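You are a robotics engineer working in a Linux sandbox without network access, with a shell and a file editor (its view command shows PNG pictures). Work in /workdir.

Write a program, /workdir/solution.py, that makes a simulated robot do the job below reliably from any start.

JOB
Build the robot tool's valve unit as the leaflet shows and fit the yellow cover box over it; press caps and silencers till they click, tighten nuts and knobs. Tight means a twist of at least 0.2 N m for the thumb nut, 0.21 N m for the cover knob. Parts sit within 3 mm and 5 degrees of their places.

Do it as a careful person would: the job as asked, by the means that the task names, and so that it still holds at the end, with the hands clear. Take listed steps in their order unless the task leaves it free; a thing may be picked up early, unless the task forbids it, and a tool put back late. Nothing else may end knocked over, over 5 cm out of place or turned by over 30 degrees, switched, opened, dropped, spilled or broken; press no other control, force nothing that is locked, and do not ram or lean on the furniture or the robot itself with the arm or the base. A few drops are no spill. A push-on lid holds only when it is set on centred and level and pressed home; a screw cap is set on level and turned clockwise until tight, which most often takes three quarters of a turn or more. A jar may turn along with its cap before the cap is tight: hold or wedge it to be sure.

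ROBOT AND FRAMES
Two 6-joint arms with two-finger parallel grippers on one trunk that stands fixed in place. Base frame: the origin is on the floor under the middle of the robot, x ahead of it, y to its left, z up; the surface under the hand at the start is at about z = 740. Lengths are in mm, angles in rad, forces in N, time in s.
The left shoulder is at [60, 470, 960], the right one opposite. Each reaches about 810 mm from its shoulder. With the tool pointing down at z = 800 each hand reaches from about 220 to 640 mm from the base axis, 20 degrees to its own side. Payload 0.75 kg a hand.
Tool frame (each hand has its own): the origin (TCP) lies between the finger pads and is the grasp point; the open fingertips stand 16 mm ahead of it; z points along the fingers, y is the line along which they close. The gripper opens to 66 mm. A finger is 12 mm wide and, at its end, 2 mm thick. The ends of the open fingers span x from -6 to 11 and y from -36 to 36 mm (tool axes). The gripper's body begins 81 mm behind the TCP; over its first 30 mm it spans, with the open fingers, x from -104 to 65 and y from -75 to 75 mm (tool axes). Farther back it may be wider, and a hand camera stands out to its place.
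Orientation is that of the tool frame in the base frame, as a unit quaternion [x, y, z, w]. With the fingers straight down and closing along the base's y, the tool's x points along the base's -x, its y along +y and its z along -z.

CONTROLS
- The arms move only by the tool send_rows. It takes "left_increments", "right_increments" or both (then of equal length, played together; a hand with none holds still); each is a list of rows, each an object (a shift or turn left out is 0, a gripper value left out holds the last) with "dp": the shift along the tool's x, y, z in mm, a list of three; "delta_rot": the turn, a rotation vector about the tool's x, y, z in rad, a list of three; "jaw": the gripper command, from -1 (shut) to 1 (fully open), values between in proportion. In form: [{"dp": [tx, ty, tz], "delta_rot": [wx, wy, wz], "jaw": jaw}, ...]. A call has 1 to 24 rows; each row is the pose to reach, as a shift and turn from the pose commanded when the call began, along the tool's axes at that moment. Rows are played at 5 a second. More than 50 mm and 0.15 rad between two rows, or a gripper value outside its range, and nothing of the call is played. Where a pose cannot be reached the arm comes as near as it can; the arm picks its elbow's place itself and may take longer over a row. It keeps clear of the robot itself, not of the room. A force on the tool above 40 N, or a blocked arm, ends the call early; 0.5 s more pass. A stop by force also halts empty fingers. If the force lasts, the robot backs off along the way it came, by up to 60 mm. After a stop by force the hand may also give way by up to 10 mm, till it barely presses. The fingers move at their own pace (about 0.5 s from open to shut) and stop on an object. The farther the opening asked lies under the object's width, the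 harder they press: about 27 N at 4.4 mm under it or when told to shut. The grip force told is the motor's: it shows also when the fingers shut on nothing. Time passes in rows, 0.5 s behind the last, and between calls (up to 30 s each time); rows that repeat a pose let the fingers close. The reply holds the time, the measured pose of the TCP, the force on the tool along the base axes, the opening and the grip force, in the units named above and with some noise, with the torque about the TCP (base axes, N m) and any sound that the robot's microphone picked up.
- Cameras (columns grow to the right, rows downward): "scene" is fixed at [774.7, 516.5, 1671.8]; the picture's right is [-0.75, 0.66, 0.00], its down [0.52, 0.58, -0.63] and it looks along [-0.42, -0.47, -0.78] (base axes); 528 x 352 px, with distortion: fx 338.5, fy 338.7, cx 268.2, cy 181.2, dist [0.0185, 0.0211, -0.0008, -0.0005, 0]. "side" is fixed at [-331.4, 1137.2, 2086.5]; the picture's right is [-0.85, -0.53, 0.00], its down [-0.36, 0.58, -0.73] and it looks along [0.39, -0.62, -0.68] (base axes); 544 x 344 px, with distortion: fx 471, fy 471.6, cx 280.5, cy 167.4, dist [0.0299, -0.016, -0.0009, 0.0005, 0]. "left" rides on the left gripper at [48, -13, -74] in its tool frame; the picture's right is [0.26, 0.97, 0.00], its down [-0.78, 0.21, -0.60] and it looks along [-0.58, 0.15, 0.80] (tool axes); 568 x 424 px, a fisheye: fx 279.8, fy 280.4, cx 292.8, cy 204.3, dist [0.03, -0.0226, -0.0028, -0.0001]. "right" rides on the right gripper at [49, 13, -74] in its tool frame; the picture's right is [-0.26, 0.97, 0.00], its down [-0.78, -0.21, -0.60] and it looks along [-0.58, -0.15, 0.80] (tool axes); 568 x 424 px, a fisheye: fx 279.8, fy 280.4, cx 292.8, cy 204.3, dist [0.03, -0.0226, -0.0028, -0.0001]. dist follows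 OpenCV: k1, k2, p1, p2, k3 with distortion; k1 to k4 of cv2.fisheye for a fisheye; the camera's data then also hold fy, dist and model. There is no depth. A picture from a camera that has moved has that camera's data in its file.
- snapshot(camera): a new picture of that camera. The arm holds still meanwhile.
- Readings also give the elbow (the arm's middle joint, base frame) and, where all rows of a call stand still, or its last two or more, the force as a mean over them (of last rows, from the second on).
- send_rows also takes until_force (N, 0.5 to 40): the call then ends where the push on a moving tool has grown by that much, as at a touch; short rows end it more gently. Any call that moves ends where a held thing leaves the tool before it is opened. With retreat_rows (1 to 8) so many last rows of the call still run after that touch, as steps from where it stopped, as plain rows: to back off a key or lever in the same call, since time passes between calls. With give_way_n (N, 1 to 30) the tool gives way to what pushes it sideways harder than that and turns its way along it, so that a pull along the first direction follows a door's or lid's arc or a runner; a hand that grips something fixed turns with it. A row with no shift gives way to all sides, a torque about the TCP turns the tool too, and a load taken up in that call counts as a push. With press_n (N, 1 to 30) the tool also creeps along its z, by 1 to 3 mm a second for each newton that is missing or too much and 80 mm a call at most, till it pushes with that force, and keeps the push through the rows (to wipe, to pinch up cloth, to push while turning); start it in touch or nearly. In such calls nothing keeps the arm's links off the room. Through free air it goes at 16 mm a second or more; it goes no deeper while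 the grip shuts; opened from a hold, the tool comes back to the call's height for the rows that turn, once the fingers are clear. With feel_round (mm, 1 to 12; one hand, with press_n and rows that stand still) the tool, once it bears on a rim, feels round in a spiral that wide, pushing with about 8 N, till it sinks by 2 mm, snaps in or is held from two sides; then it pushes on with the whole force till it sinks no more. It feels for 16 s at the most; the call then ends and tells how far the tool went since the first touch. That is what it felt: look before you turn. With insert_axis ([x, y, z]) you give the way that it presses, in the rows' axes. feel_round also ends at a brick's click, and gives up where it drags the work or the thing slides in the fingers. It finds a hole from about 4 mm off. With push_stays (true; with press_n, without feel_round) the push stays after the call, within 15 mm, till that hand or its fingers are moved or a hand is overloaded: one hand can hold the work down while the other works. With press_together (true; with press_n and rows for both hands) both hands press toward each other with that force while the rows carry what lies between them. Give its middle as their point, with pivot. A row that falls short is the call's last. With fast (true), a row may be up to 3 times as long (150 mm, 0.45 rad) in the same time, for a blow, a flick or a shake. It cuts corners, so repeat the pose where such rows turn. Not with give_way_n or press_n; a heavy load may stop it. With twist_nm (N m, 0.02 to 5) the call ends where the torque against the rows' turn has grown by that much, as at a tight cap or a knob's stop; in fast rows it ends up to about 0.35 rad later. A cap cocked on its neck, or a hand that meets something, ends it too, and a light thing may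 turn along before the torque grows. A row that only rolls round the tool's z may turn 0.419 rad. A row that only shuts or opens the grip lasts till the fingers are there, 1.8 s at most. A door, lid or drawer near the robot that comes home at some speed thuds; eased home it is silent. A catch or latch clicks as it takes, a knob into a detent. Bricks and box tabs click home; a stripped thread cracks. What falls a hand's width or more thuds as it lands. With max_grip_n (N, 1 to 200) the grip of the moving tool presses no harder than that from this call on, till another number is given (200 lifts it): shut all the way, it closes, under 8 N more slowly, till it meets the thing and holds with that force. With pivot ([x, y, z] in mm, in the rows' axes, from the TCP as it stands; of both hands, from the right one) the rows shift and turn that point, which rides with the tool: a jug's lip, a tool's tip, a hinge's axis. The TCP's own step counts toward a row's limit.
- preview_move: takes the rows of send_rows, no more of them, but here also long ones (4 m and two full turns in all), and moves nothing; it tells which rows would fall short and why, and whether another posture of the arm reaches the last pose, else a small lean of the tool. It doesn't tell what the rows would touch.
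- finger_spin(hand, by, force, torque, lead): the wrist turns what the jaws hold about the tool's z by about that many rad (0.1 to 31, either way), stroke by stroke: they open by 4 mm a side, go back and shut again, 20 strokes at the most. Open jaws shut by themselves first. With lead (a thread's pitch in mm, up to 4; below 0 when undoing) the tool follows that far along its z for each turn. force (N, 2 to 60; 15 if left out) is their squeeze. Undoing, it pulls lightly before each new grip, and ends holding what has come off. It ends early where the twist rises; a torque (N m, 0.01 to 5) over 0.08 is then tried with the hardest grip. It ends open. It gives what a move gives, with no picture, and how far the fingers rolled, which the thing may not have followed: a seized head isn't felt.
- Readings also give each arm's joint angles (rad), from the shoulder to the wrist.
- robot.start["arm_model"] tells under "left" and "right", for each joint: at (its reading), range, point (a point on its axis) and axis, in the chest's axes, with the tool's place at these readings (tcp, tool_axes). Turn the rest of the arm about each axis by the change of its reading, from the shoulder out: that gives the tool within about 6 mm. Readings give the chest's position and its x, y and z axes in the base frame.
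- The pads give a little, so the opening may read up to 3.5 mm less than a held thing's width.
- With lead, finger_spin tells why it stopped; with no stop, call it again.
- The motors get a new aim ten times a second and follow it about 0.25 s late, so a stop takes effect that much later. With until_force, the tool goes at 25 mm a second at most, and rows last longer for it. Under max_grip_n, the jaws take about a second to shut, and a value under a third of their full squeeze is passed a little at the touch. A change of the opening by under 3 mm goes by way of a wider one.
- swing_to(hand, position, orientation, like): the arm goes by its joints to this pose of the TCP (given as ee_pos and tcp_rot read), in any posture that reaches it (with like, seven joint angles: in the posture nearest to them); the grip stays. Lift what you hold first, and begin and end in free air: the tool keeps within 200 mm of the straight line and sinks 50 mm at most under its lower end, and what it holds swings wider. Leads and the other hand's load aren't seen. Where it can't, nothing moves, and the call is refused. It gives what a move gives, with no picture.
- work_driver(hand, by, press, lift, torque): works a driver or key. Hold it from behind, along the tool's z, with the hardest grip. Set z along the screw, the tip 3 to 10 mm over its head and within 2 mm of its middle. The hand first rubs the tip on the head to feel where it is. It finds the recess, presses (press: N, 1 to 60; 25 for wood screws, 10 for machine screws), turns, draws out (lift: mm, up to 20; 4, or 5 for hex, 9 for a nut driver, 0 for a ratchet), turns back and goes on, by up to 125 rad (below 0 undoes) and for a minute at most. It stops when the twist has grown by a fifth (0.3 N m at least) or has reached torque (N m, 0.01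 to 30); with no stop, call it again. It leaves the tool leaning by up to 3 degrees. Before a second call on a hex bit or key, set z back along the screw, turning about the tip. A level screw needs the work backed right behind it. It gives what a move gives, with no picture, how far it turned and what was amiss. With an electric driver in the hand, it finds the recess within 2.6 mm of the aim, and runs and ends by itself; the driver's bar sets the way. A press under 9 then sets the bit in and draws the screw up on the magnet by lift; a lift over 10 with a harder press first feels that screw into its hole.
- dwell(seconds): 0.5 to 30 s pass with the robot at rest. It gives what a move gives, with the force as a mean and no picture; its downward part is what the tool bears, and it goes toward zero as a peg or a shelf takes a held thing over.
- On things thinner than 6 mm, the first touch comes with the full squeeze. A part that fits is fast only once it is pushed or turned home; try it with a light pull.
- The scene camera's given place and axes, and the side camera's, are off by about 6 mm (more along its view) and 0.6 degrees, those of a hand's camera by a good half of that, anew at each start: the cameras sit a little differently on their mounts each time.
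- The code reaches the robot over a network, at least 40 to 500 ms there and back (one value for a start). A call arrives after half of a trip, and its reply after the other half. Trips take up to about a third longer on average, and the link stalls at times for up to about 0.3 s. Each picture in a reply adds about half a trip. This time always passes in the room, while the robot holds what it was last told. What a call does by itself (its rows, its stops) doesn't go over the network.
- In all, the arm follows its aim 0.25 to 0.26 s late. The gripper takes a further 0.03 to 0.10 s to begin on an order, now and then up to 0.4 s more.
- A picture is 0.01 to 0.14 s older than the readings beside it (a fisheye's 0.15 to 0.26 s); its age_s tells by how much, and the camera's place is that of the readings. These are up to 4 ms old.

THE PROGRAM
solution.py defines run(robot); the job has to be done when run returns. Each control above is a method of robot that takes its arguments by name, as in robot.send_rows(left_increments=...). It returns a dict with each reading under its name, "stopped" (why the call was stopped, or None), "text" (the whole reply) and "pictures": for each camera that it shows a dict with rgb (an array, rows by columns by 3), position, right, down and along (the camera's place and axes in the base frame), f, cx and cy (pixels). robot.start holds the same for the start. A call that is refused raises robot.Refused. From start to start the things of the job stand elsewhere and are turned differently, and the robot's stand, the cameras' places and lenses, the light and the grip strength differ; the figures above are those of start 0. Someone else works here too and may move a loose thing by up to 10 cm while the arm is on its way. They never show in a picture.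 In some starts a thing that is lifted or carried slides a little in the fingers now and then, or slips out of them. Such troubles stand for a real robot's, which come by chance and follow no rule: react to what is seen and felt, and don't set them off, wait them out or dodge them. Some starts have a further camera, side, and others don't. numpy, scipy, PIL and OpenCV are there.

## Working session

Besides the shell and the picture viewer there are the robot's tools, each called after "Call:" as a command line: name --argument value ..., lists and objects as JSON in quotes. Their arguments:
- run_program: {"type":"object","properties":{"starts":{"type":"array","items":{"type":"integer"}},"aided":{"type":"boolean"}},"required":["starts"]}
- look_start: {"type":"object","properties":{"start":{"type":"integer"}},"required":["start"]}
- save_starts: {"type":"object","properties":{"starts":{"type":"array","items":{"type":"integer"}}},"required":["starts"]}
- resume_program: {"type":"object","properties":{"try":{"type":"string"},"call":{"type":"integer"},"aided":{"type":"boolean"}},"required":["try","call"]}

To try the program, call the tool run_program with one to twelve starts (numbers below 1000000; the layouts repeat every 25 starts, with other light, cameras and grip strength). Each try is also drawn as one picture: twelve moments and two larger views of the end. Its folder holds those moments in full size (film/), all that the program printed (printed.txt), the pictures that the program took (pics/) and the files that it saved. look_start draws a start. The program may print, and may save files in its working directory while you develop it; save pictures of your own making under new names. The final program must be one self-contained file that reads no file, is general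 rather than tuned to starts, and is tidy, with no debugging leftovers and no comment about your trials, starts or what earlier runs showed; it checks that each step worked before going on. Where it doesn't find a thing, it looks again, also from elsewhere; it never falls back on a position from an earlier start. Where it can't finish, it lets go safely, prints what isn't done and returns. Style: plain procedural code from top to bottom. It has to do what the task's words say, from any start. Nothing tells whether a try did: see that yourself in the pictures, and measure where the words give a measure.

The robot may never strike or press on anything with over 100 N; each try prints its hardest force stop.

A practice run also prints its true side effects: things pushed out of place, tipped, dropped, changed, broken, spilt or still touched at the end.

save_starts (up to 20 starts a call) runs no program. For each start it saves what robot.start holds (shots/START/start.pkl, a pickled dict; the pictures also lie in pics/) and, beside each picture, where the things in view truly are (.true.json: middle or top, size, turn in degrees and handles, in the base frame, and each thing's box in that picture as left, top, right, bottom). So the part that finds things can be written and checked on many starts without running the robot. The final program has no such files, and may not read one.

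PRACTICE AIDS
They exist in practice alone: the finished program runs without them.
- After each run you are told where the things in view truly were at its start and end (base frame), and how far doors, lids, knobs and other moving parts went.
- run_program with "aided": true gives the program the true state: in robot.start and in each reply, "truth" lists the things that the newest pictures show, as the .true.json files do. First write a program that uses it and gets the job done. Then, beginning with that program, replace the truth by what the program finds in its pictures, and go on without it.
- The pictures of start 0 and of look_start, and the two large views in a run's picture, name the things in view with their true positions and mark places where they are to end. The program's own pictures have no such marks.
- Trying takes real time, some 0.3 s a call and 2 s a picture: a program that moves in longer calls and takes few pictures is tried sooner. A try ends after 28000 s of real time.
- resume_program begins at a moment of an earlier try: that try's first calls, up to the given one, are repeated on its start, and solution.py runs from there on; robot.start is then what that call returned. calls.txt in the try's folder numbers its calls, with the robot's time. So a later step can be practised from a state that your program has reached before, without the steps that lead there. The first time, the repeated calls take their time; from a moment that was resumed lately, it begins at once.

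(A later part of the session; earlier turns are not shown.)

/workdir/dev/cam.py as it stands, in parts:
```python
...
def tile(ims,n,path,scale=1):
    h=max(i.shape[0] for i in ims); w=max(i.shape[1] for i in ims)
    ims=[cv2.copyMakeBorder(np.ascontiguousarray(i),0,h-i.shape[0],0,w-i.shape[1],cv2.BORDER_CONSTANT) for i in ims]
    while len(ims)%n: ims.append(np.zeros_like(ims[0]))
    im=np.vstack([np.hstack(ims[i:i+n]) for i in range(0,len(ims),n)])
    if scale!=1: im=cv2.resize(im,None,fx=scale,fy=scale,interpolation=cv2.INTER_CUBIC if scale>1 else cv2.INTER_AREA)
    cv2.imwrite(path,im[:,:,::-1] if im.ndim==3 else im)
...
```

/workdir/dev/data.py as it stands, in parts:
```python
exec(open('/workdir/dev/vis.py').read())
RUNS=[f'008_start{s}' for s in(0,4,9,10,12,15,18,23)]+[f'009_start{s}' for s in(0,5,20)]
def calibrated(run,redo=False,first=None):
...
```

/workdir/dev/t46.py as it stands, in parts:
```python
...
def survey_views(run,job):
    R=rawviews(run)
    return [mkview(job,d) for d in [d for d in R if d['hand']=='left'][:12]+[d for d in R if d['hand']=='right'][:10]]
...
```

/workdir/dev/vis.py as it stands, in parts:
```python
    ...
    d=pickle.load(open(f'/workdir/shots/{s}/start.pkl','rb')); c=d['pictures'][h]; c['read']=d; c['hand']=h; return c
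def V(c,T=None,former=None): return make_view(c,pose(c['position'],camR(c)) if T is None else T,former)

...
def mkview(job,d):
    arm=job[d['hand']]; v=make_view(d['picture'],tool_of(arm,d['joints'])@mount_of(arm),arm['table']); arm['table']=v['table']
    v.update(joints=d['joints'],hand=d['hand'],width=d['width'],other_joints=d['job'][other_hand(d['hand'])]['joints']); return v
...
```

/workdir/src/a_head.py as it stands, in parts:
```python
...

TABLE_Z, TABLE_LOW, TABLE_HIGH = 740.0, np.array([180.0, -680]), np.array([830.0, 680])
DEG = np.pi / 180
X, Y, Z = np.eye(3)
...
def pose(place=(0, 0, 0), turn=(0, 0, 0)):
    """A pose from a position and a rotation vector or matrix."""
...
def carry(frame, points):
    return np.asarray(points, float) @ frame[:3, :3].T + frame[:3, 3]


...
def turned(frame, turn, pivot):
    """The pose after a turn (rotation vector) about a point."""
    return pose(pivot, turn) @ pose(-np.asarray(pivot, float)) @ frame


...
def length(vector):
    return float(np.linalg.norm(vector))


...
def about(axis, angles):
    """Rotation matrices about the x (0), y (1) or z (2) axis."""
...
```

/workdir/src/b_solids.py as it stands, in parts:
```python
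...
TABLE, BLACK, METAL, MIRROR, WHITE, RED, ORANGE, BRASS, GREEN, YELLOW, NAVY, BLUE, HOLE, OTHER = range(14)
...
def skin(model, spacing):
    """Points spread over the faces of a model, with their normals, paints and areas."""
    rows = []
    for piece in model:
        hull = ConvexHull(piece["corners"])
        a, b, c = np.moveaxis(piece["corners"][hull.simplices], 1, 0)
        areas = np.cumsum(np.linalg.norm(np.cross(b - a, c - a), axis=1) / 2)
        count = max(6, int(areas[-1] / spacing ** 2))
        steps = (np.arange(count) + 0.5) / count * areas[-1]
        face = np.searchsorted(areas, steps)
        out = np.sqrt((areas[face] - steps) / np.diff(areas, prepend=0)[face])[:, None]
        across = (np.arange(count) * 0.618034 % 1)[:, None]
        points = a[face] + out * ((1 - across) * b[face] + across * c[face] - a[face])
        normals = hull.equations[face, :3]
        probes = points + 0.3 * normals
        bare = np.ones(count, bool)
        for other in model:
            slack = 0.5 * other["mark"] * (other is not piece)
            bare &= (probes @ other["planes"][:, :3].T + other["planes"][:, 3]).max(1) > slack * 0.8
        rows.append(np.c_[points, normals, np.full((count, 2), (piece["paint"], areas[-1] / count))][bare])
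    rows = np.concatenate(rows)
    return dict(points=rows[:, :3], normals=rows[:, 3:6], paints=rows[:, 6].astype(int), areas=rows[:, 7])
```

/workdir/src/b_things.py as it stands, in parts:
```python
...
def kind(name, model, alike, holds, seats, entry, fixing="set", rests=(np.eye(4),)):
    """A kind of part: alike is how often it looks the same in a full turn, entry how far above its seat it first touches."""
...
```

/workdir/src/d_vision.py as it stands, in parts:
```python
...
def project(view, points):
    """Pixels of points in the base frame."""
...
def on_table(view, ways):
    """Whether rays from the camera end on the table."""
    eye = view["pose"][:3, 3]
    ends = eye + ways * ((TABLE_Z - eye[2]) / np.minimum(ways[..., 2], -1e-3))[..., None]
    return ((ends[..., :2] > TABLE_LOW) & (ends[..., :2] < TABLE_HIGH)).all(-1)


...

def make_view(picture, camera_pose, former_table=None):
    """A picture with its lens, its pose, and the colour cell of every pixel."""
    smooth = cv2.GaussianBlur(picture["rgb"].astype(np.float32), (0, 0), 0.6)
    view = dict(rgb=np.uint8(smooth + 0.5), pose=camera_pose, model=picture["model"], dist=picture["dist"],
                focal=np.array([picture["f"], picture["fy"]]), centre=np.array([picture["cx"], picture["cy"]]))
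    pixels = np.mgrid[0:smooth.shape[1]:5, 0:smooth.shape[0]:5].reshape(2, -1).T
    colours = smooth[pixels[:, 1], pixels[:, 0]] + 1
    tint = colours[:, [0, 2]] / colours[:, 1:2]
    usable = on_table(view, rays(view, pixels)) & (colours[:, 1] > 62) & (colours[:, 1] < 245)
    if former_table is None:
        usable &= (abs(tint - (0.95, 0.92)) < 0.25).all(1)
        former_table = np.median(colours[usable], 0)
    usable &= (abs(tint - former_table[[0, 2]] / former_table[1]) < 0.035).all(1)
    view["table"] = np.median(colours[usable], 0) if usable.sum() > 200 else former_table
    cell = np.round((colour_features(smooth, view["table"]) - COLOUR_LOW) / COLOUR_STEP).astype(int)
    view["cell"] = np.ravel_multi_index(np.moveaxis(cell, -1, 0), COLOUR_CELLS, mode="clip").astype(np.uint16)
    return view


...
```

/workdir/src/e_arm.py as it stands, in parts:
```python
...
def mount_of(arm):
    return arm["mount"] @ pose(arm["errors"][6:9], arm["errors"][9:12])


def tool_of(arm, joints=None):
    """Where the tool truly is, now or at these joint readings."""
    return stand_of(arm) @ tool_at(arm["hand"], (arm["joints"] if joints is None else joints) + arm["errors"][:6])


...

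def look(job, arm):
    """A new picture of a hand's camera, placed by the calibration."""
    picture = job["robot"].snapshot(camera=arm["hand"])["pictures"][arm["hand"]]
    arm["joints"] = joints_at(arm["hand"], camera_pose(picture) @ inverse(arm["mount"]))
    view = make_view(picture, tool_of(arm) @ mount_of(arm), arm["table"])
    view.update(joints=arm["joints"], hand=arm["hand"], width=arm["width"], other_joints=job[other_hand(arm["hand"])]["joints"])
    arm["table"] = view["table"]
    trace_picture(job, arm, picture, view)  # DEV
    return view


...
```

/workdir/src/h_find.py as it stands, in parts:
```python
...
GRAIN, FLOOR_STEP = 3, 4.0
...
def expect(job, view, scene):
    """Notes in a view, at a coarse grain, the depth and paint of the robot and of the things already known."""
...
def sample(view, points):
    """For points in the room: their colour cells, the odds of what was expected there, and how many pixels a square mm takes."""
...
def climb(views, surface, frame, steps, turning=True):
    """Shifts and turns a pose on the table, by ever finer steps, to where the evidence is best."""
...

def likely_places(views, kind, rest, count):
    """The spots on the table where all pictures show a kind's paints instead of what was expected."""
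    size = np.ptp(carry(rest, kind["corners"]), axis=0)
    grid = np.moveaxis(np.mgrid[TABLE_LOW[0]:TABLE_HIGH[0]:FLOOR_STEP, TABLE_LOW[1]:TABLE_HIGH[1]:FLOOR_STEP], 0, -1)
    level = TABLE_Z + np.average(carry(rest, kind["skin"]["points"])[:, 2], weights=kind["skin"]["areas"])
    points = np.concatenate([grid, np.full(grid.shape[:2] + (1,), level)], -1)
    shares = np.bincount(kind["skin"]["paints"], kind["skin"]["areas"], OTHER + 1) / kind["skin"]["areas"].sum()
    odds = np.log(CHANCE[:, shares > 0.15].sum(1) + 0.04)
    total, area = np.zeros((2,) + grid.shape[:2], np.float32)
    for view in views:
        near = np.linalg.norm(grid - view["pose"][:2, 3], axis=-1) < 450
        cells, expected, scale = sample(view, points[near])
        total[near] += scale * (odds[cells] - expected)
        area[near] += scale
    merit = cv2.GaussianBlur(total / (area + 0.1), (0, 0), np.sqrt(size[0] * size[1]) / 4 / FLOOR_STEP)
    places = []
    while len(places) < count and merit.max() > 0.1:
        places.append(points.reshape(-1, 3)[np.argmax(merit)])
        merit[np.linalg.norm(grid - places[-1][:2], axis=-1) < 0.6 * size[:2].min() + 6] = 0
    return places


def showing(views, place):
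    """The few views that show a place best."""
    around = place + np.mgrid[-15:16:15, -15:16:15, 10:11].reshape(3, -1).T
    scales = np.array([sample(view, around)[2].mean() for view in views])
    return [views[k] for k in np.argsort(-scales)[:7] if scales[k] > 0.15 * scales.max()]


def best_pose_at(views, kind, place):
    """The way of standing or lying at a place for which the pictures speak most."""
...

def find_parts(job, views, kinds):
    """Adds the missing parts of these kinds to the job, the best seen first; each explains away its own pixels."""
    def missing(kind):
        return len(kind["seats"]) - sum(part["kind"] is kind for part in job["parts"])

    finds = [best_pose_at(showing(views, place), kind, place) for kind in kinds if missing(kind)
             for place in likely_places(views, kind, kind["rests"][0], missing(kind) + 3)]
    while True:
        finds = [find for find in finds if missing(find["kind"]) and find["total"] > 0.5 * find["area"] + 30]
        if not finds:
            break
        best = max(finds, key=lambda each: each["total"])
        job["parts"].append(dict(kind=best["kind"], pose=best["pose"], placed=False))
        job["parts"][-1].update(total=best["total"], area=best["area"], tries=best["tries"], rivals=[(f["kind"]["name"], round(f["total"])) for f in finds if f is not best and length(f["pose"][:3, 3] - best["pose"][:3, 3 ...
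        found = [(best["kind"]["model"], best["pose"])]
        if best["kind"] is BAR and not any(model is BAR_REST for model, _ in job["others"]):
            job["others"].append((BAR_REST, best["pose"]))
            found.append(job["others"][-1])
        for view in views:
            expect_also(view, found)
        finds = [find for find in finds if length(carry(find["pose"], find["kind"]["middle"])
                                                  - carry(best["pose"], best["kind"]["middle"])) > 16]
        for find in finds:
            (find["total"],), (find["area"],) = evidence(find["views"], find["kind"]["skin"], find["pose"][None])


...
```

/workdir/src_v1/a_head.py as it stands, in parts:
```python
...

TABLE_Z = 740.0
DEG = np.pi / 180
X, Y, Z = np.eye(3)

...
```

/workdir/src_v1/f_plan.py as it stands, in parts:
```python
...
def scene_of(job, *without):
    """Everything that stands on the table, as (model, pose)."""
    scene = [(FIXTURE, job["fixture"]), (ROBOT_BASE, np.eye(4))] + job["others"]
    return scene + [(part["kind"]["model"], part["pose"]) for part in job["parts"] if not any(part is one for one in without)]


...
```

```bash
cd /workdir; python - <<'E'
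s=open('src/a_head.py').read()
s=s.replace('TABLE_Z, TABLE_LOW, TABLE_HIGH = 740.0, np.array([180.0, -680]), np.array([830.0, 680])\n','TABLE_Z = 740.0\nTABLE_SPAN = np.array([(-225.0, -635), (490, 635)])  # from the fixture\n')
open('src/a_head.py','w').write(s)
s=open('src/d_vision.py').read()
s=s.replace('return ((ends[..., :2] > TABLE_LOW) & (ends[..., :2] < TABLE_HIGH)).all(-1)','return ((ends[..., :2] > view["span"][0]) & (ends[..., :2] < view["span"][1])).all(-1)')
s=s.replace('def make_view(picture, camera_pose, former_table=None):','def make_view(picture, camera_pose, span, former_table):')
s=s.replace('view = dict(rgb=np.uint8(smooth + 0.5), pose=camera_pose, model','view = dict(rgb=np.uint8(smooth + 0.5), pose=camera_pose, span=span, model')
open('src/d_vision.py','w').write(s)
s=open('src/e_arm.py').read()
s=s.replace('make_view(picture, tool_of(arm) @ mount_of(arm), arm["table"])','make_view(picture, tool_of(arm) @ mount_of(arm), table_span(job), arm["table"])')
s=s.replace('''def look(job, arm):''','''def table_span(job):
    return np.maximum(job["fixture"][:2, 3] + TABLE_SPAN, (185, -np.inf))


def look(job, arm):''')
open('src/e_arm.py','w').write(s)
s=open('dev/vis.py').read()
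s=s.replace("@mount_of(arm),arm['table'])","@mount_of(arm),table_span(job),arm['table'])").replace("else T,former)","else T,np.array([(200,-550),(800,550)]),former)")
open('dev/vis.py','w').write(s)
s=open('src/h_find.py').read()
s=s.replace('''    grid = np.moveaxis(np.mgrid[TABLE_LOW[0]:TABLE_HIGH[0]:FLOOR_STEP, TABLE_LOW[1]:TABLE_HIGH[1]:FLOOR_STEP], 0, -1)
    level = TABLE_Z + np.average(carry(rest, kind["skin"]["points"])[:, 2], weights=kind["skin"]["areas"])
''','''    low, high = views[0]["span"]
    grid = np.moveaxis(np.mgrid[low[0]:high[0]:FLOOR_STEP, low[1]:high[1]:FLOOR_STEP], 0, -1)
    shown = kind["skin"]["areas"] * np.maximum(kind["skin"]["normals"] @ rest[2, :3] + 0.15, 0)
    level = TABLE_Z + np.average(carry(rest, kind["skin"]["points"])[:, 2], weights=shown)
''')
s=s.replace('''np.bincount(kind["skin"]["paints"], kind["skin"]["areas"], OTHER + 1) / kind["skin"]["areas"].sum()''','''np.bincount(kind["skin"]["paints"], shown, OTHER + 1) / shown.sum()''')
s=s.replace('''for kind in kinds if missing(kind)
             for place in likely_places(views, kind, kind["rests"][0], missing(kind) + 3)]''','''for kind in kinds if missing(kind)
             for place in likely_places(views, kind, kind["rests"][0], sum(map(missing, kinds)) + 3)]''')
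open('src/h_find.py','w').write(s)
E
python dev/t46.py 008_start0 008_start4
```

```text
008_start0
fitting [ 93.5 300.    0. ] 1.8040536347787803
fitting [236.77  29.91  -5.31] 0.5503347113416538
time 1.2717127799987793 1.526564359664917 24.158814668655396
   cover           [ 327. -505.  814.] d [ 0.3  0.5 -1.1] dyaw -2  tilt 0 mean 2.35 area 46704 109973 [('cover', 78002)] [102300]
   clamp bar       [ 208. -523.  756.] d NO TRUTH dyaw 11  tilt - mean 1.53 area 2167 3311 [('clamp bar', 3247)] [3138, 1031]
   blanking block  [570. 144. 758.] d [ 1.1 -0.1 -0.2] dyaw 3  tilt 0 mean 3.05 area 5900 17985 [('blanking block', 17769), ('blanking block', 17980), ('blanking block', 16626), ('blanking block', 17984), ('blanking block', 12393), ('blanking block', 17747)] [15227, 15011]
   valve           [545. -10. 774.] d [-0.2  0.6  0. ] dyaw 2  tilt 0 mean 1.48 area 7637 11281 [] [8358, 2695]
   valve           [368. 374. 774.] d [0.7 0.3 0. ] dyaw -1  tilt 0 mean 1.44 area 5482 7876 [('valve', 7866)] [5864, 1623]
   valve           [615. 276. 774.] d [ 1.9 -0.3  0. ] dyaw -1  tilt 0 mean 1.34 area 5001 6708 [('valve', 6617)] [3223, 700]
   thumb nut       [264.  43. 748.] d [0.4 0.2 0.5] dyaw 0  tilt 0 mean 2.06 area 2512 5168 [] []
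   thumb nut       [ 427. -304.  748.] d [ 1.5 -0.9  0.5] dyaw 0  tilt 0 mean 2.97 area 1680 4981 [] []
   silencer        [540. 324. 758.] d NO TRUTH dyaw 0  tilt - mean 2.79 area 1411 3939 [] [1786, 1166]
   cap             [218. -56. 746.] d [ 0.7 -0.3  0. ] dyaw 0  tilt 0 mean 3.10 area 1214 3758 [] []
   cap             [ 221. -119.  746.] d [1.1 0.2 0. ] dyaw 0  tilt 0 mean 3.12 area 1163 3627 [] []
   silencer        [312. 346. 758.] d [-0.   0.4 -0.5] dyaw 0  tilt 0 mean 2.67 area 1323 3536 [] [1500, 943]
   cap             [368. 122. 746.] d [2.4 0.5 0. ] dyaw 0  tilt 0 mean 2.89 area 1191 3438 [] []
   coil            [277. 134. 753.] d NO TRUTH dyaw 0 lying tilt - mean 1.86 area 3955 7376 [('knob', 5730), ('knob', 5693)] [7237, 5450]
   knob            [ 222. -214.  749.] d NO TRUTH dyaw 0  tilt - mean 2.26 area 2697 6094 [('coil', 6069)] []
   coil            [290. 238. 753.] d NO TRUTH dyaw 0 lying tilt - mean 1.79 area 3034 5427 [('knob', 4592)] [5101, 4246]
   coil            [210.   3. 753.] d [1.3 0.  1. ] dyaw 0 lying tilt 0 mean 1.47 area 2815 4138 [('knob', 3631)] [4047, 3771]
   knob            [ 512. -333.  749.] d [2.3 0.6 0. ] dyaw 0  tilt 0 mean 1.65 area 2201 3640 [] []
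   MISSED {'name': 'solenoid coil', 'centre': [223.0, 234.0, 752.0], 'size': [26.0, 26.0, 24.0], 'yaw': -164.0, 'tilt': 0, 'foot_top_z': [740.0, 764.0]}
   MISSED {'name': 'solenoid coil', 'centre': [342.0, 482.0, 752.0], 'size': [26.0, 26.0, 24.0], 'yaw': -179.0, 'tilt': 0, 'foot_top_z': [740.0, 764.0]}
   MISSED {'name': 'clamp bar', 'centre': [283.0, 192.0, 756.0], 'size': [172.0, 18.0, 8.0], 'yaw': -97.0, 'tilt': 0, 'foot_top_z': [752.0, 760.0]}
   n 18 mean off [1.05 0.13]
008_start4
fitting [ 95. 300.   0.] 2.7900524444147163
fitting [269.65 -80.71   4.32] 0.4828228948682343
time 1.045619249343872 1.6744589805603027 20.8766086101532
   cover           [ 412. -348.  814.] d [ 9.   1.9 -1.1] dyaw -176  tilt 0 mean 2.68 area 87139 233232 [('cover', 223344)] [205664]
   clamp bar       [406. 285. 756.] d [ 7.6 -8.5  0.4] dyaw 1  tilt 0 mean 2.28 area 8097 18496 [('clamp bar', 16120), ('clamp bar', 18220)] [17940, -6906]
   valve           [591.  45. 751.] d [6.6 1.4 0. ] dyaw 0 lying tilt 90 mean 2.16 area 8749 18885 [('valve', 18793)] [13643, 13562]
   blanking block  [337. 219. 758.] d [ 7.6  0.6 -0.2] dyaw 0  tilt 0 mean 3.01 area 5932 17845 [('blanking block', 17824), ('blanking block', 17710), ('blanking block', 16704)] [14787, 14431]
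   valve           [318. 401. 774.] d [6.8 2.5 0. ] dyaw 1  tilt 0 mean 1.15 area 3945 4543 [('valve', 4417)] [2382, -47]
   valve           [732. 195. 774.] d [7.  0.5 0. ] dyaw -3  tilt 0 mean 0.99 area 4060 4012 [('valve', 3975)] [2202, 1048]
   thumb nut       [622. -73. 748.] d [7.9 1.8 0.5] dyaw 0  tilt 0 mean 2.94 area 2148 6315 [] []
   silencer        [265. 140. 758.] d NO TRUTH dyaw 0  tilt - mean 2.72 area 1818 4939 [] [2083, 1283]
   thumb nut       [246.  -5. 748.] d [6.6 0.8 0.5] dyaw 0  tilt 0 mean 2.58 area 1578 4070 [] []
   silencer        [613. 255. 758.] d [ 5.9  0.6 -0.5] dyaw 0  tilt 0 mean 2.80 area 1401 3916 [] [2124, 1569]
   cap             [298.  57. 746.] d [6.7 0.9 0. ] dyaw 0  tilt 0 mean 3.12 area 1246 3892 [] []
   cap             [297. -27. 746.] d [7.  1.5 0. ] dyaw 0  tilt 0 mean 3.12 area 1138 3552 [] []
   cap             [455. 171. 746.] d [7.9 1.4 0. ] dyaw 0  tilt 0 mean 3.06 area 1051 3210 [] []
   coil            [ 304. -189.  753.] d NO TRUTH dyaw 0 lying tilt - mean 1.74 area 3579 6222 [('knob', 6048)] [6013, 4889]
   coil            [ 453. -209.  753.] d NO TRUTH dyaw 0 lying tilt - mean 1.71 area 3518 6023 [('knob', 5346)] [5662, 4436]
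   coil            [608. 137. 752.] d [8.1 1.9 0. ] dyaw 0  tilt 0 mean 1.31 area 3017 3937 [('knob', 2856)] [3698, 3560]
   knob            [284. 258. 749.] d NO TRUTH dyaw 0  tilt - mean 1.08 area 2249 2421 [] []
   knob            [414. 504. 749.] d NO TRUTH dyaw 0  tilt - mean 0.75 area 1696 1274 [] []
   MISSED {'name': 'solenoid coil', 'centre': [277.0, 258.0, 752.0], 'size': [26.0, 26.0, 24.0], 'yaw': 85.0, 'tilt': 0, 'foot_top_z': [740.0, 764.0]}
   MISSED {'name': 'solenoid coil', 'centre': [406.0, 504.0, 752.0], 'size': [26.0, 26.0, 24.0], 'yaw': -8.0, 'tilt': 0, 'foot_top_z': [740.0, 764.0]}
   MISSED {'name': 'cover knob', 'centre': [447.0, -210.0, 749.0], 'size': [30.0, 30.0, 18.0], 'yaw': -15.0, 'tilt': 0, 'foot_top_z': [740.0, 758.0]}
   n 18 mean off [7.28 0.57]
```

```bash
cd /workdir; cat > dev/t48.py <<'E'
exec(open('/workdir/dev/t46.py').read())
PAL=np.array([(120,150,130),(0,0,0),(200,200,200),(150,0,200),(255,255,255),(255,0,0),(255,128,0),(200,170,0),(0,200,0),(255,255,0),(0,0,150),(0,130,255),(70,40,0),(255,0,255)],np.uint8)
ims=[]
for run,pts in(('008_start0',[(222,-214),(512,-333),(224,234),(343,482)]),('008_start4',[(304,-189),(608,137),(284,258),(414,504)])):
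    job=calibrated(run); job.update(parts=[],others=[]); views=survey_views(run,job)
    for v in views: expect(job,v,scene_of(job))
    for p in pts:
        P=np.array([*p,750.]); row=[]
        for v in (showing(views,P-Z*10)*5)[:5]:
            u=project(v,P).round().astype(int); sl=np.s_[u[1]:u[1]+50,u[0]:u[0]+50]
            a=np.pad(v['rgb'],((25,25),(25,25),(0,0)))[sl]; a=(255*(a/255.)**.7).astype(np.uint8); l=PAL[CHANCE.argmax(1)[np.pad(v['cell'],25)[sl]]]
            ims+=[cv2.resize(a,None,fx=3,fy=3,interpolation=cv2.INTER_CUBIC),cv2.resize(l,None,fx=3,fy=3,interpolation=cv2.INTER_NEAREST)]
tile(ims,10,'/workdir/tmp/a.png')
E
python dev/t48.py
```

```text
(no output)
```

View /workdir/tmp/a.png

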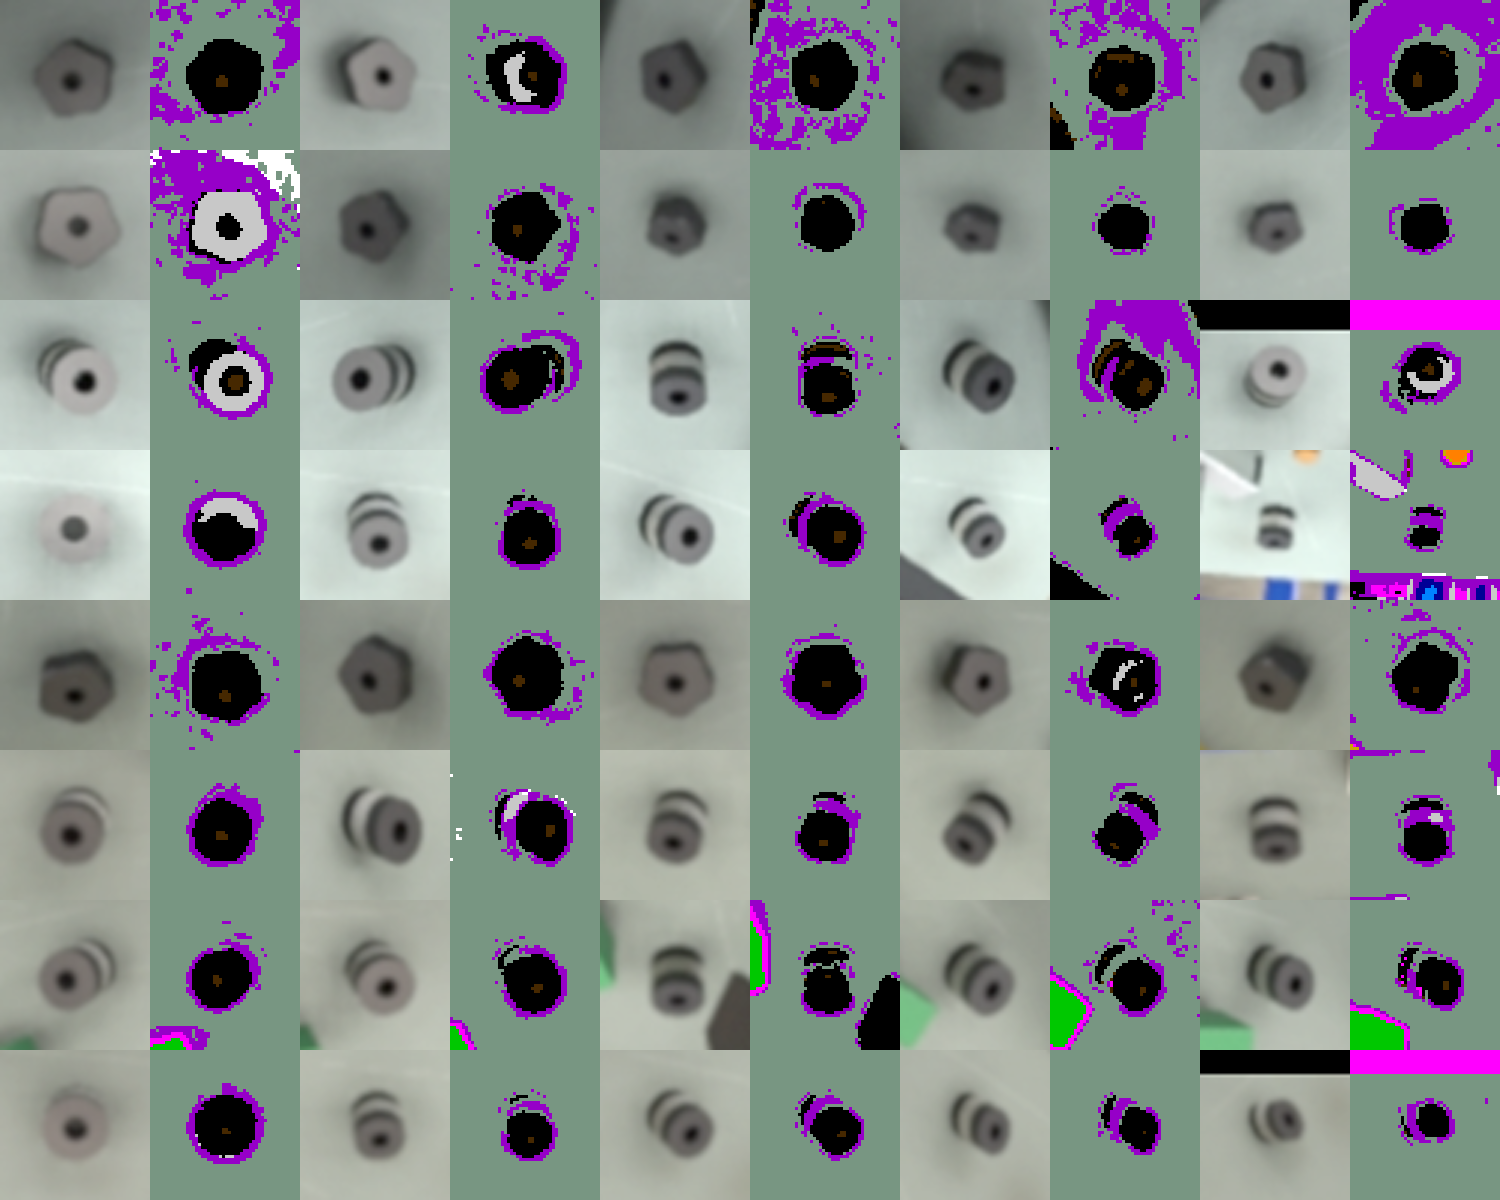

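```bash
cd /workdir; python - <<'E'
s=open('src/b_solids.py').read()
s=s.replace("probes = points + 0.3 * normals","probes = points + 0.05 * normals")
s=s.replace('''            slack = 0.5 * other["mark"] * (other is not piece)
            bare &= (probes @ other["planes"][:, :3].T + other["planes"][:, 3]).max(1) > slack * 0.8''','''            bare &= (probes @ other["planes"][:, :3].T + other["planes"][:, 3]).max(1) > 0.4 * (other["mark"] and not piece["mark"])''')
open('src/b_solids.py','w').write(s)
s=open('src/h_find.py').read()
a=s.index('def likely_places'); b=s.index('def find_parts')
s=s[:a]+'''def likely_poses(views, kind, rest, count):
    """The poses on the table at which all pictures show a kind's paints instead of what was expected."""
    low, high = views[0]["span"]
    grid = np.moveaxis(np.mgrid[low[0]:high[0]:FLOOR_STEP, low[1]:high[1]:FLOOR_STEP], 0, -1)
    shown = kind["skin"]["areas"] * np.maximum(kind["skin"]["normals"] @ rest[2, :3] + 0.15, 0)
    middle = np.average(carry(rest, kind["skin"]["points"]), 0, shown)
    points = np.concatenate([grid, np.full(grid.shape[:2] + (1,), TABLE_Z + middle[2])], -1)
    odds = np.log(CHANCE[:, np.bincount(kind["skin"]["paints"], shown, OTHER + 1) > 0.15 * shown.sum()].sum(1) + 0.04)
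    total, area = np.zeros((2,) + grid.shape[:2], np.float32)
    for view in views:
        near = np.linalg.norm(grid - view["pose"][:2, 3], axis=-1) < 420
        cells, expected, scale = sample(view, points[near])
        total[near] += scale * (odds[cells] - expected)
        area[near] += scale
    half = np.sqrt(3 * np.average((carry(rest, kind["skin"]["points"]) - middle) ** 2, 0, shown))[:2]
    steps = 1 if kind["round"] and rest[2, 2] > 0.9 else int(max(12, 2.5 * half.max() / half.min()))
    reach = int(length(half) / FLOOR_STEP) + 1
    around = np.moveaxis(np.mgrid[-reach:reach + 1, -reach:reach + 1], 0, -1) * FLOOR_STEP
    prints = [np.clip((half - abs(around @ turn[:2, :2])) / FLOOR_STEP + 0.5, 0, 1).prod(-1)
              for turn in about(2, np.arange(steps) * np.pi / steps)]
    merits = np.array([cv2.filter2D(total / (area + 0.3), -1, each / each.sum(), borderType=cv2.BORDER_CONSTANT) for each in prints])
    merit, frames = merits.max(0), []
    while len(frames) < count and merit.max() > 0.25:
        cell = np.unravel_index(np.argmax(merit), merit.shape)
        yaw = np.argmax(merits[:, cell[0], cell[1]]) * np.pi / steps
        frames.append(pose(points[cell], Z * yaw) @ pose(-middle) @ rest)
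        merit[(abs((grid - grid[cell]) @ about(2, yaw)[:2, :2]) < half + 10).all(-1)] = 0
    return frames


def showing(views, kind, frame):
    """The few views that show most of a part."""
    areas = np.array([sample(view, carry(frame, kind["skin"]["points"][::5]))[2].mean() for view in views])
    return [views[k] for k in np.argsort(-areas)[:6] if areas[k] > 0.15 * areas.max()]


def settled(views, kind, frame):
    """The best pose near a likely one, tried both ways round."""
    views, turning = showing(views, kind, frame), not (kind["round"] and frame[2, 2] > 0.9)
    tries = [climb(views, kind["skin"], frame, (3, 1.5, 0.7), turning)]
    if turning and (len(kind["turns"]) == 1 or frame[2, 2] < 0.9):
        flipped = turned(tries[0]["pose"], Z * np.pi, carry(tries[0]["pose"], kind["skin"]["points"].mean(0)))
        tries.append(climb(views, kind["skin"], flipped, (3, 1.5, 0.7)))
    return dict(max(tries, key=lambda each: each["total"]), kind=kind, views=views,
                tries=tries,  # DEV
                )


'''+s[b:]
s=s.replace('''    finds = [best_pose_at(showing(views, place), kind, place) for kind in kinds if missing(kind)
             for place in likely_places(views, kind, kind["rests"][0], sum(map(missing, kinds)) + 3)]''','''    finds = [settled(views, kind, frame) for kind in kinds if missing(kind) for rest in kind["rests"]
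             for frame in likely_poses(views, kind, rest, sum(map(missing, kinds)) + 2)]''')
open('src/h_find.py','w').write(s)
E
python dev/t46.py 008_start0 008_start4
```

```text
008_start0
fitting [ 93.5 300.    0. ] 1.8040536347787803
fitting [236.77  29.91  -5.31] 0.5503347113416538
time 1.402099847793579 1.5723509788513184 18.172572135925293
   cover           [ 326. -505.  814.] d [-1.   0.2 -1.1] dyaw -1  tilt 0 mean 2.40 area 51313 123206 [] [114981]
   clamp bar       [284. 196. 756.] d [0.7 4.3 0.4] dyaw -0  tilt 0 mean 2.41 area 8787 21175 [('clamp bar', 18024)] []
   blanking block  [570. 144. 758.] d [ 1.   0.4 -0.2] dyaw 1  tilt 0 mean 3.06 area 5240 16058 [('blanking block', 11567)] []
   valve           [545. -11. 774.] d [-0.2  0.3  0. ] dyaw 2  tilt 0 mean 1.45 area 6862 9963 [] [7906]
   valve           [368. 374. 774.] d [0.5 0.4 0. ] dyaw -1  tilt 0 mean 1.44 area 5140 7416 [] [5688]
   valve           [615. 276. 774.] d [2.2 0.3 0. ] dyaw 0  tilt 0 mean 1.34 area 4546 6105 [] [3090]
   thumb nut       [ 428. -303.  748.] d [ 2.  -0.1  0.5] dyaw 0  tilt 0 mean 2.98 area 1608 4789 [('silencer', 1334)] []
   thumb nut       [264.  43. 748.] d [0.2 0.2 0.5] dyaw 0  tilt 0 mean 2.01 area 2327 4680 [('silencer', 1053)] []
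   silencer        [541. 324. 758.] d NO TRUTH dyaw 0  tilt - mean 2.76 area 1267 3501 [('silencer', 1575)] []
   cap             [218. -56. 746.] d [ 0.8 -0.4  0. ] dyaw 0  tilt 0 mean 3.09 area 1097 3389 [] []
   cap             [ 221. -119.  746.] d [ 1.1 -0.3  0. ] dyaw 0  tilt 0 mean 3.11 area 1050 3269 [] []
   silencer        [313. 346. 758.] d [ 0.5  0.4 -0.5] dyaw 0  tilt 0 mean 2.69 area 1216 3266 [('silencer', 1362)] []
   cap             [367. 122. 746.] d [1.4 0.2 0. ] dyaw 0  tilt 0 mean 2.94 area 1035 3043 [] []
   knob            [ 222. -215.  749.] d NO TRUTH dyaw 0  tilt - mean 2.30 area 2416 5553 [('coil', 3616), ('coil', 3688)] []
   coil            [210.   2. 752.] d [ 0.9 -0.6  0. ] dyaw 0  tilt 0 mean 1.85 area 2048 3784 [('coil', 2691), ('knob', 3602)] []
   coil            [224. 234. 752.] d [ 0.6 -0.5  0. ] dyaw 0  tilt 0 mean 1.52 area 2219 3380 [('coil', 2570), ('knob', 3029)] []
   knob            [ 513. -334.  749.] d [2.6 0.5 0. ] dyaw 0  tilt 0 mean 1.68 area 1970 3303 [('coil', 1640), ('coil', 2339)] []
   coil            [344. 482. 752.] d [ 1.6 -0.3  0. ] dyaw 0  tilt 0 mean 1.46 area 1751 2560 [('coil', 1654)] []
   n 18 mean off [0.94 0.32]
008_start4
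fitting [ 95. 300.   0.] 2.7900524444147163
fitting [269.65 -80.71   4.32] 0.4828228948682343
time 1.2358248233795166 1.9120304584503174 16.40883207321167
   cover           [ 412. -350.  814.] d [ 8.7  0.2 -1.1] dyaw -1  tilt 0 mean 2.85 area 87697 249740 [] [242139]
   clamp bar       [405. 293. 756.] d [ 7.5 -0.4  0.4] dyaw 1  tilt 0 mean 2.52 area 7275 18342 [('clamp bar', 17008)] []
   valve           [591.  45. 751.] d [6.9 1.1 0. ] dyaw 0 lying tilt 90 mean 2.17 area 7810 16967 [('valve', 8152)] [12131]
   blanking block  [337. 219. 758.] d [ 7.5  1.5 -0.2] dyaw -2  tilt 0 mean 3.04 area 5196 15812 [] []
   valve           [318. 401. 774.] d [6.9 3.1 0. ] dyaw 0  tilt 0 mean 1.13 area 4015 4536 [] [2405]
   valve           [732. 194. 774.] d [6.5 0.  0. ] dyaw -4  tilt 0 mean 1.02 area 3674 3740 [] [2091]
   thumb nut       [622. -74. 748.] d [7.8 1.2 0.5] dyaw 0  tilt 0 mean 2.93 area 1921 5628 [('silencer', 1913)] []
   silencer        [265. 141. 758.] d NO TRUTH dyaw 0  tilt - mean 2.74 area 1599 4380 [('silencer', 2098)] []
   thumb nut       [246.  -5. 748.] d [7.  0.9 0.5] dyaw 0  tilt 0 mean 2.58 area 1575 4057 [('silencer', 1123)] []
   silencer        [613. 255. 758.] d [ 5.6  0.9 -0.5] dyaw 0  tilt 0 mean 2.80 area 1260 3532 [('silencer', 1841)] []
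   cap             [298.  57. 746.] d [7.1 1.1 0. ] dyaw 0  tilt 0 mean 3.11 area 1135 3526 [] []
   cap             [297. -27. 746.] d [7.4 1.1 0. ] dyaw 0  tilt 0 mean 3.13 area 1044 3271 [] []
   cap             [455. 171. 746.] d [7.9 1.4 0. ] dyaw 0  tilt 0 mean 3.04 area 966 2932 [] []
   knob            [ 305. -189.  749.] d NO TRUTH dyaw 0  tilt - mean 2.14 area 2504 5348 [('coil', 3625), ('coil', 3668)] []
   knob            [ 455. -211.  749.] d [ 8.3 -0.5  0. ] dyaw 0  tilt 0 mean 1.94 area 2455 4760 [('coil', 3037), ('coil', 3328)] []
   coil            [608. 137. 752.] d [7.6 1.7 0. ] dyaw 0  tilt 0 mean 1.56 area 2270 3545 [('coil', 1968)] []
   coil            [284. 259. 752.] d [6.6 0.9 0. ] dyaw 0  tilt 0 mean 1.21 area 2090 2529 [('coil', 1918)] []
   coil            [412. 504. 752.] d [6.4 0.4 0. ] dyaw 0  tilt 0 mean 1.16 area 1609 1867 [('coil', 1131)] []
   n 18 mean off [7.24 0.91]
```

```bash
cd /workdir; python -m cProfile -s tottime dev/t46.py 008_start4 | grep -A22 'tottime'; python -m cProfile -s cumtime dev/t46.py 008_start4 | grep -A32 'tottime'
```

```text
   ncalls  tottime  percall  cumtime  percall filename:lineno(function)
     5944    3.870    0.001    3.870    0.001 d_vision.py:4(project)
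     5944    2.831    0.000   10.779    0.002 h_find.py:37(sample)
    35071    2.757    0.000    2.757    0.000 {method 'reduce' of 'numpy.ufunc' objects}
      779    1.640    0.002   11.057    0.014 h_find.py:47(evidence)
    17977    1.029    0.000    1.255    0.000 _methods.py:98(_clip)
       15    1.023    0.068    4.938    0.329 h_find.py:78(likely_poses)
      528    0.855    0.002    1.484    0.003 d_vision.py:94(trace)
    15802    0.776    0.000    2.391    0.000 _linalg.py:2623(norm)
     5944    0.718    0.000    1.709    0.000 d_vision.py:88(cells_at)
      145    0.702    0.005    0.702    0.005 {filter2D}
     5837    0.400    0.000    1.284    0.000 a_head.py:69(unit)
       22    0.389    0.018    1.010    0.046 d_vision.py:69(make_view)
    12240    0.335    0.000    0.335    0.000 {method 'astype' of 'numpy.ndarray' objects}
    12034    0.320    0.000    0.320    0.000 {method 'round' of 'numpy.ndarray' objects}
      462    0.286    0.001    1.220    0.003 h_find.py:27(expect_also)
       22    0.267    0.012    0.318    0.014 d_vision.py:62(colour_features)
    14820    0.199    0.000    0.199    0.000 {Rodrigues}
       90    0.184    0.002    0.474    0.005 b_solids.py:7(solid)
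    29755    0.180    0.000    0.180    0.000 getlimits.py:698(__init__)
       44    0.163    0.004    0.164    0.004 d_vision.py:19(rays)
      550    0.159    0.000    0.211    0.000 d_vision.py:32(on_table)
       90    0.156    0.002   11.592    0.129 h_find.py:61(climb)
   ncalls  tottime  percall  cumtime  percall filename:lineno(function)
    391/1    0.024    0.000   23.421   23.421 {built-in method builtins.exec}
        1    0.002    0.002   23.421   23.421 t46.py:1(<module>)
        5    0.011    0.002   16.741    3.348 h_find.py:126(find_parts)
       90    0.152    0.002   11.475    0.127 h_find.py:61(climb)
      779    1.597    0.002   10.962    0.014 h_find.py:47(evidence)
     5944    2.872    0.000   10.918    0.002 h_find.py:37(sample)
       63    0.002    0.000   10.340    0.164 h_find.py:114(settled)
       15    1.079    0.072    5.386    0.359 h_find.py:78(likely_poses)
       56    0.011    0.000    4.563    0.081 __init__.py:1(<module>)
     5944    3.962    0.001    3.962    0.001 d_vision.py:4(project)
    35071    2.846    0.000    2.846    0.000 {method 'reduce' of 'numpy.ufunc' objects}
        1    0.001    0.001    2.524    2.524 <string>:1(<module>)
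    15802    0.768    0.000    2.435    0.000 _linalg.py:2623(norm)
        1    0.001    0.001    1.883    1.883 h_find.py:152(find_fittings)
    33785    0.103    0.000    1.753    0.000 fromnumeric.py:51(_wrapfunc)
     5944    0.721    0.000    1.697    0.000 d_vision.py:88(cells_at)
    470/4    0.011    0.000    1.588    0.397 <frozen importlib._bootstrap>:1349(_find_and_load)
    469/4    0.007    0.000    1.587    0.397 <frozen importlib._bootstrap>:1304(_find_and_load_unlocked)
    449/5    0.006    0.000    1.584    0.317 <frozen importlib._bootstrap>:911(_load_unlocked)
    364/5    0.005    0.000    1.584    0.317 <frozen importlib._bootstrap_external>:1017(exec_module)
  1105/10    0.009    0.000    1.583    0.158 <frozen importlib._bootstrap>:480(_call_with_frames_removed)
        1    0.000    0.000    1.581    1.581 a_head.py:1(<module>)
      528    0.854    0.002    1.499    0.003 d_vision.py:94(trace)
    17977    0.098    0.000    1.414    0.000 fromnumeric.py:2241(clip)
       22    0.013    0.001    1.333    0.061 h_find.py:13(expect)
    17977    0.047    0.000    1.271    0.000 {method 'clip' of 'numpy.ndarray' objects}
     5837    0.395    0.000    1.269    0.000 a_head.py:69(unit)
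   453/44    0.003    0.000    1.258    0.029 {built-in method builtins.__import__}
    17977    1.012    0.000    1.224    0.000 _methods.py:98(_clip)
      462    0.282    0.001    1.194    0.003 h_find.py:27(expect_also)
    64/26    0.001    0.000    0.975    0.038 <frozen importlib._bootstrap_external>:1323(exec_module)
    64/26    0.039    0.001    0.973    0.037 {built-in method _imp.exec_dynamic}
```

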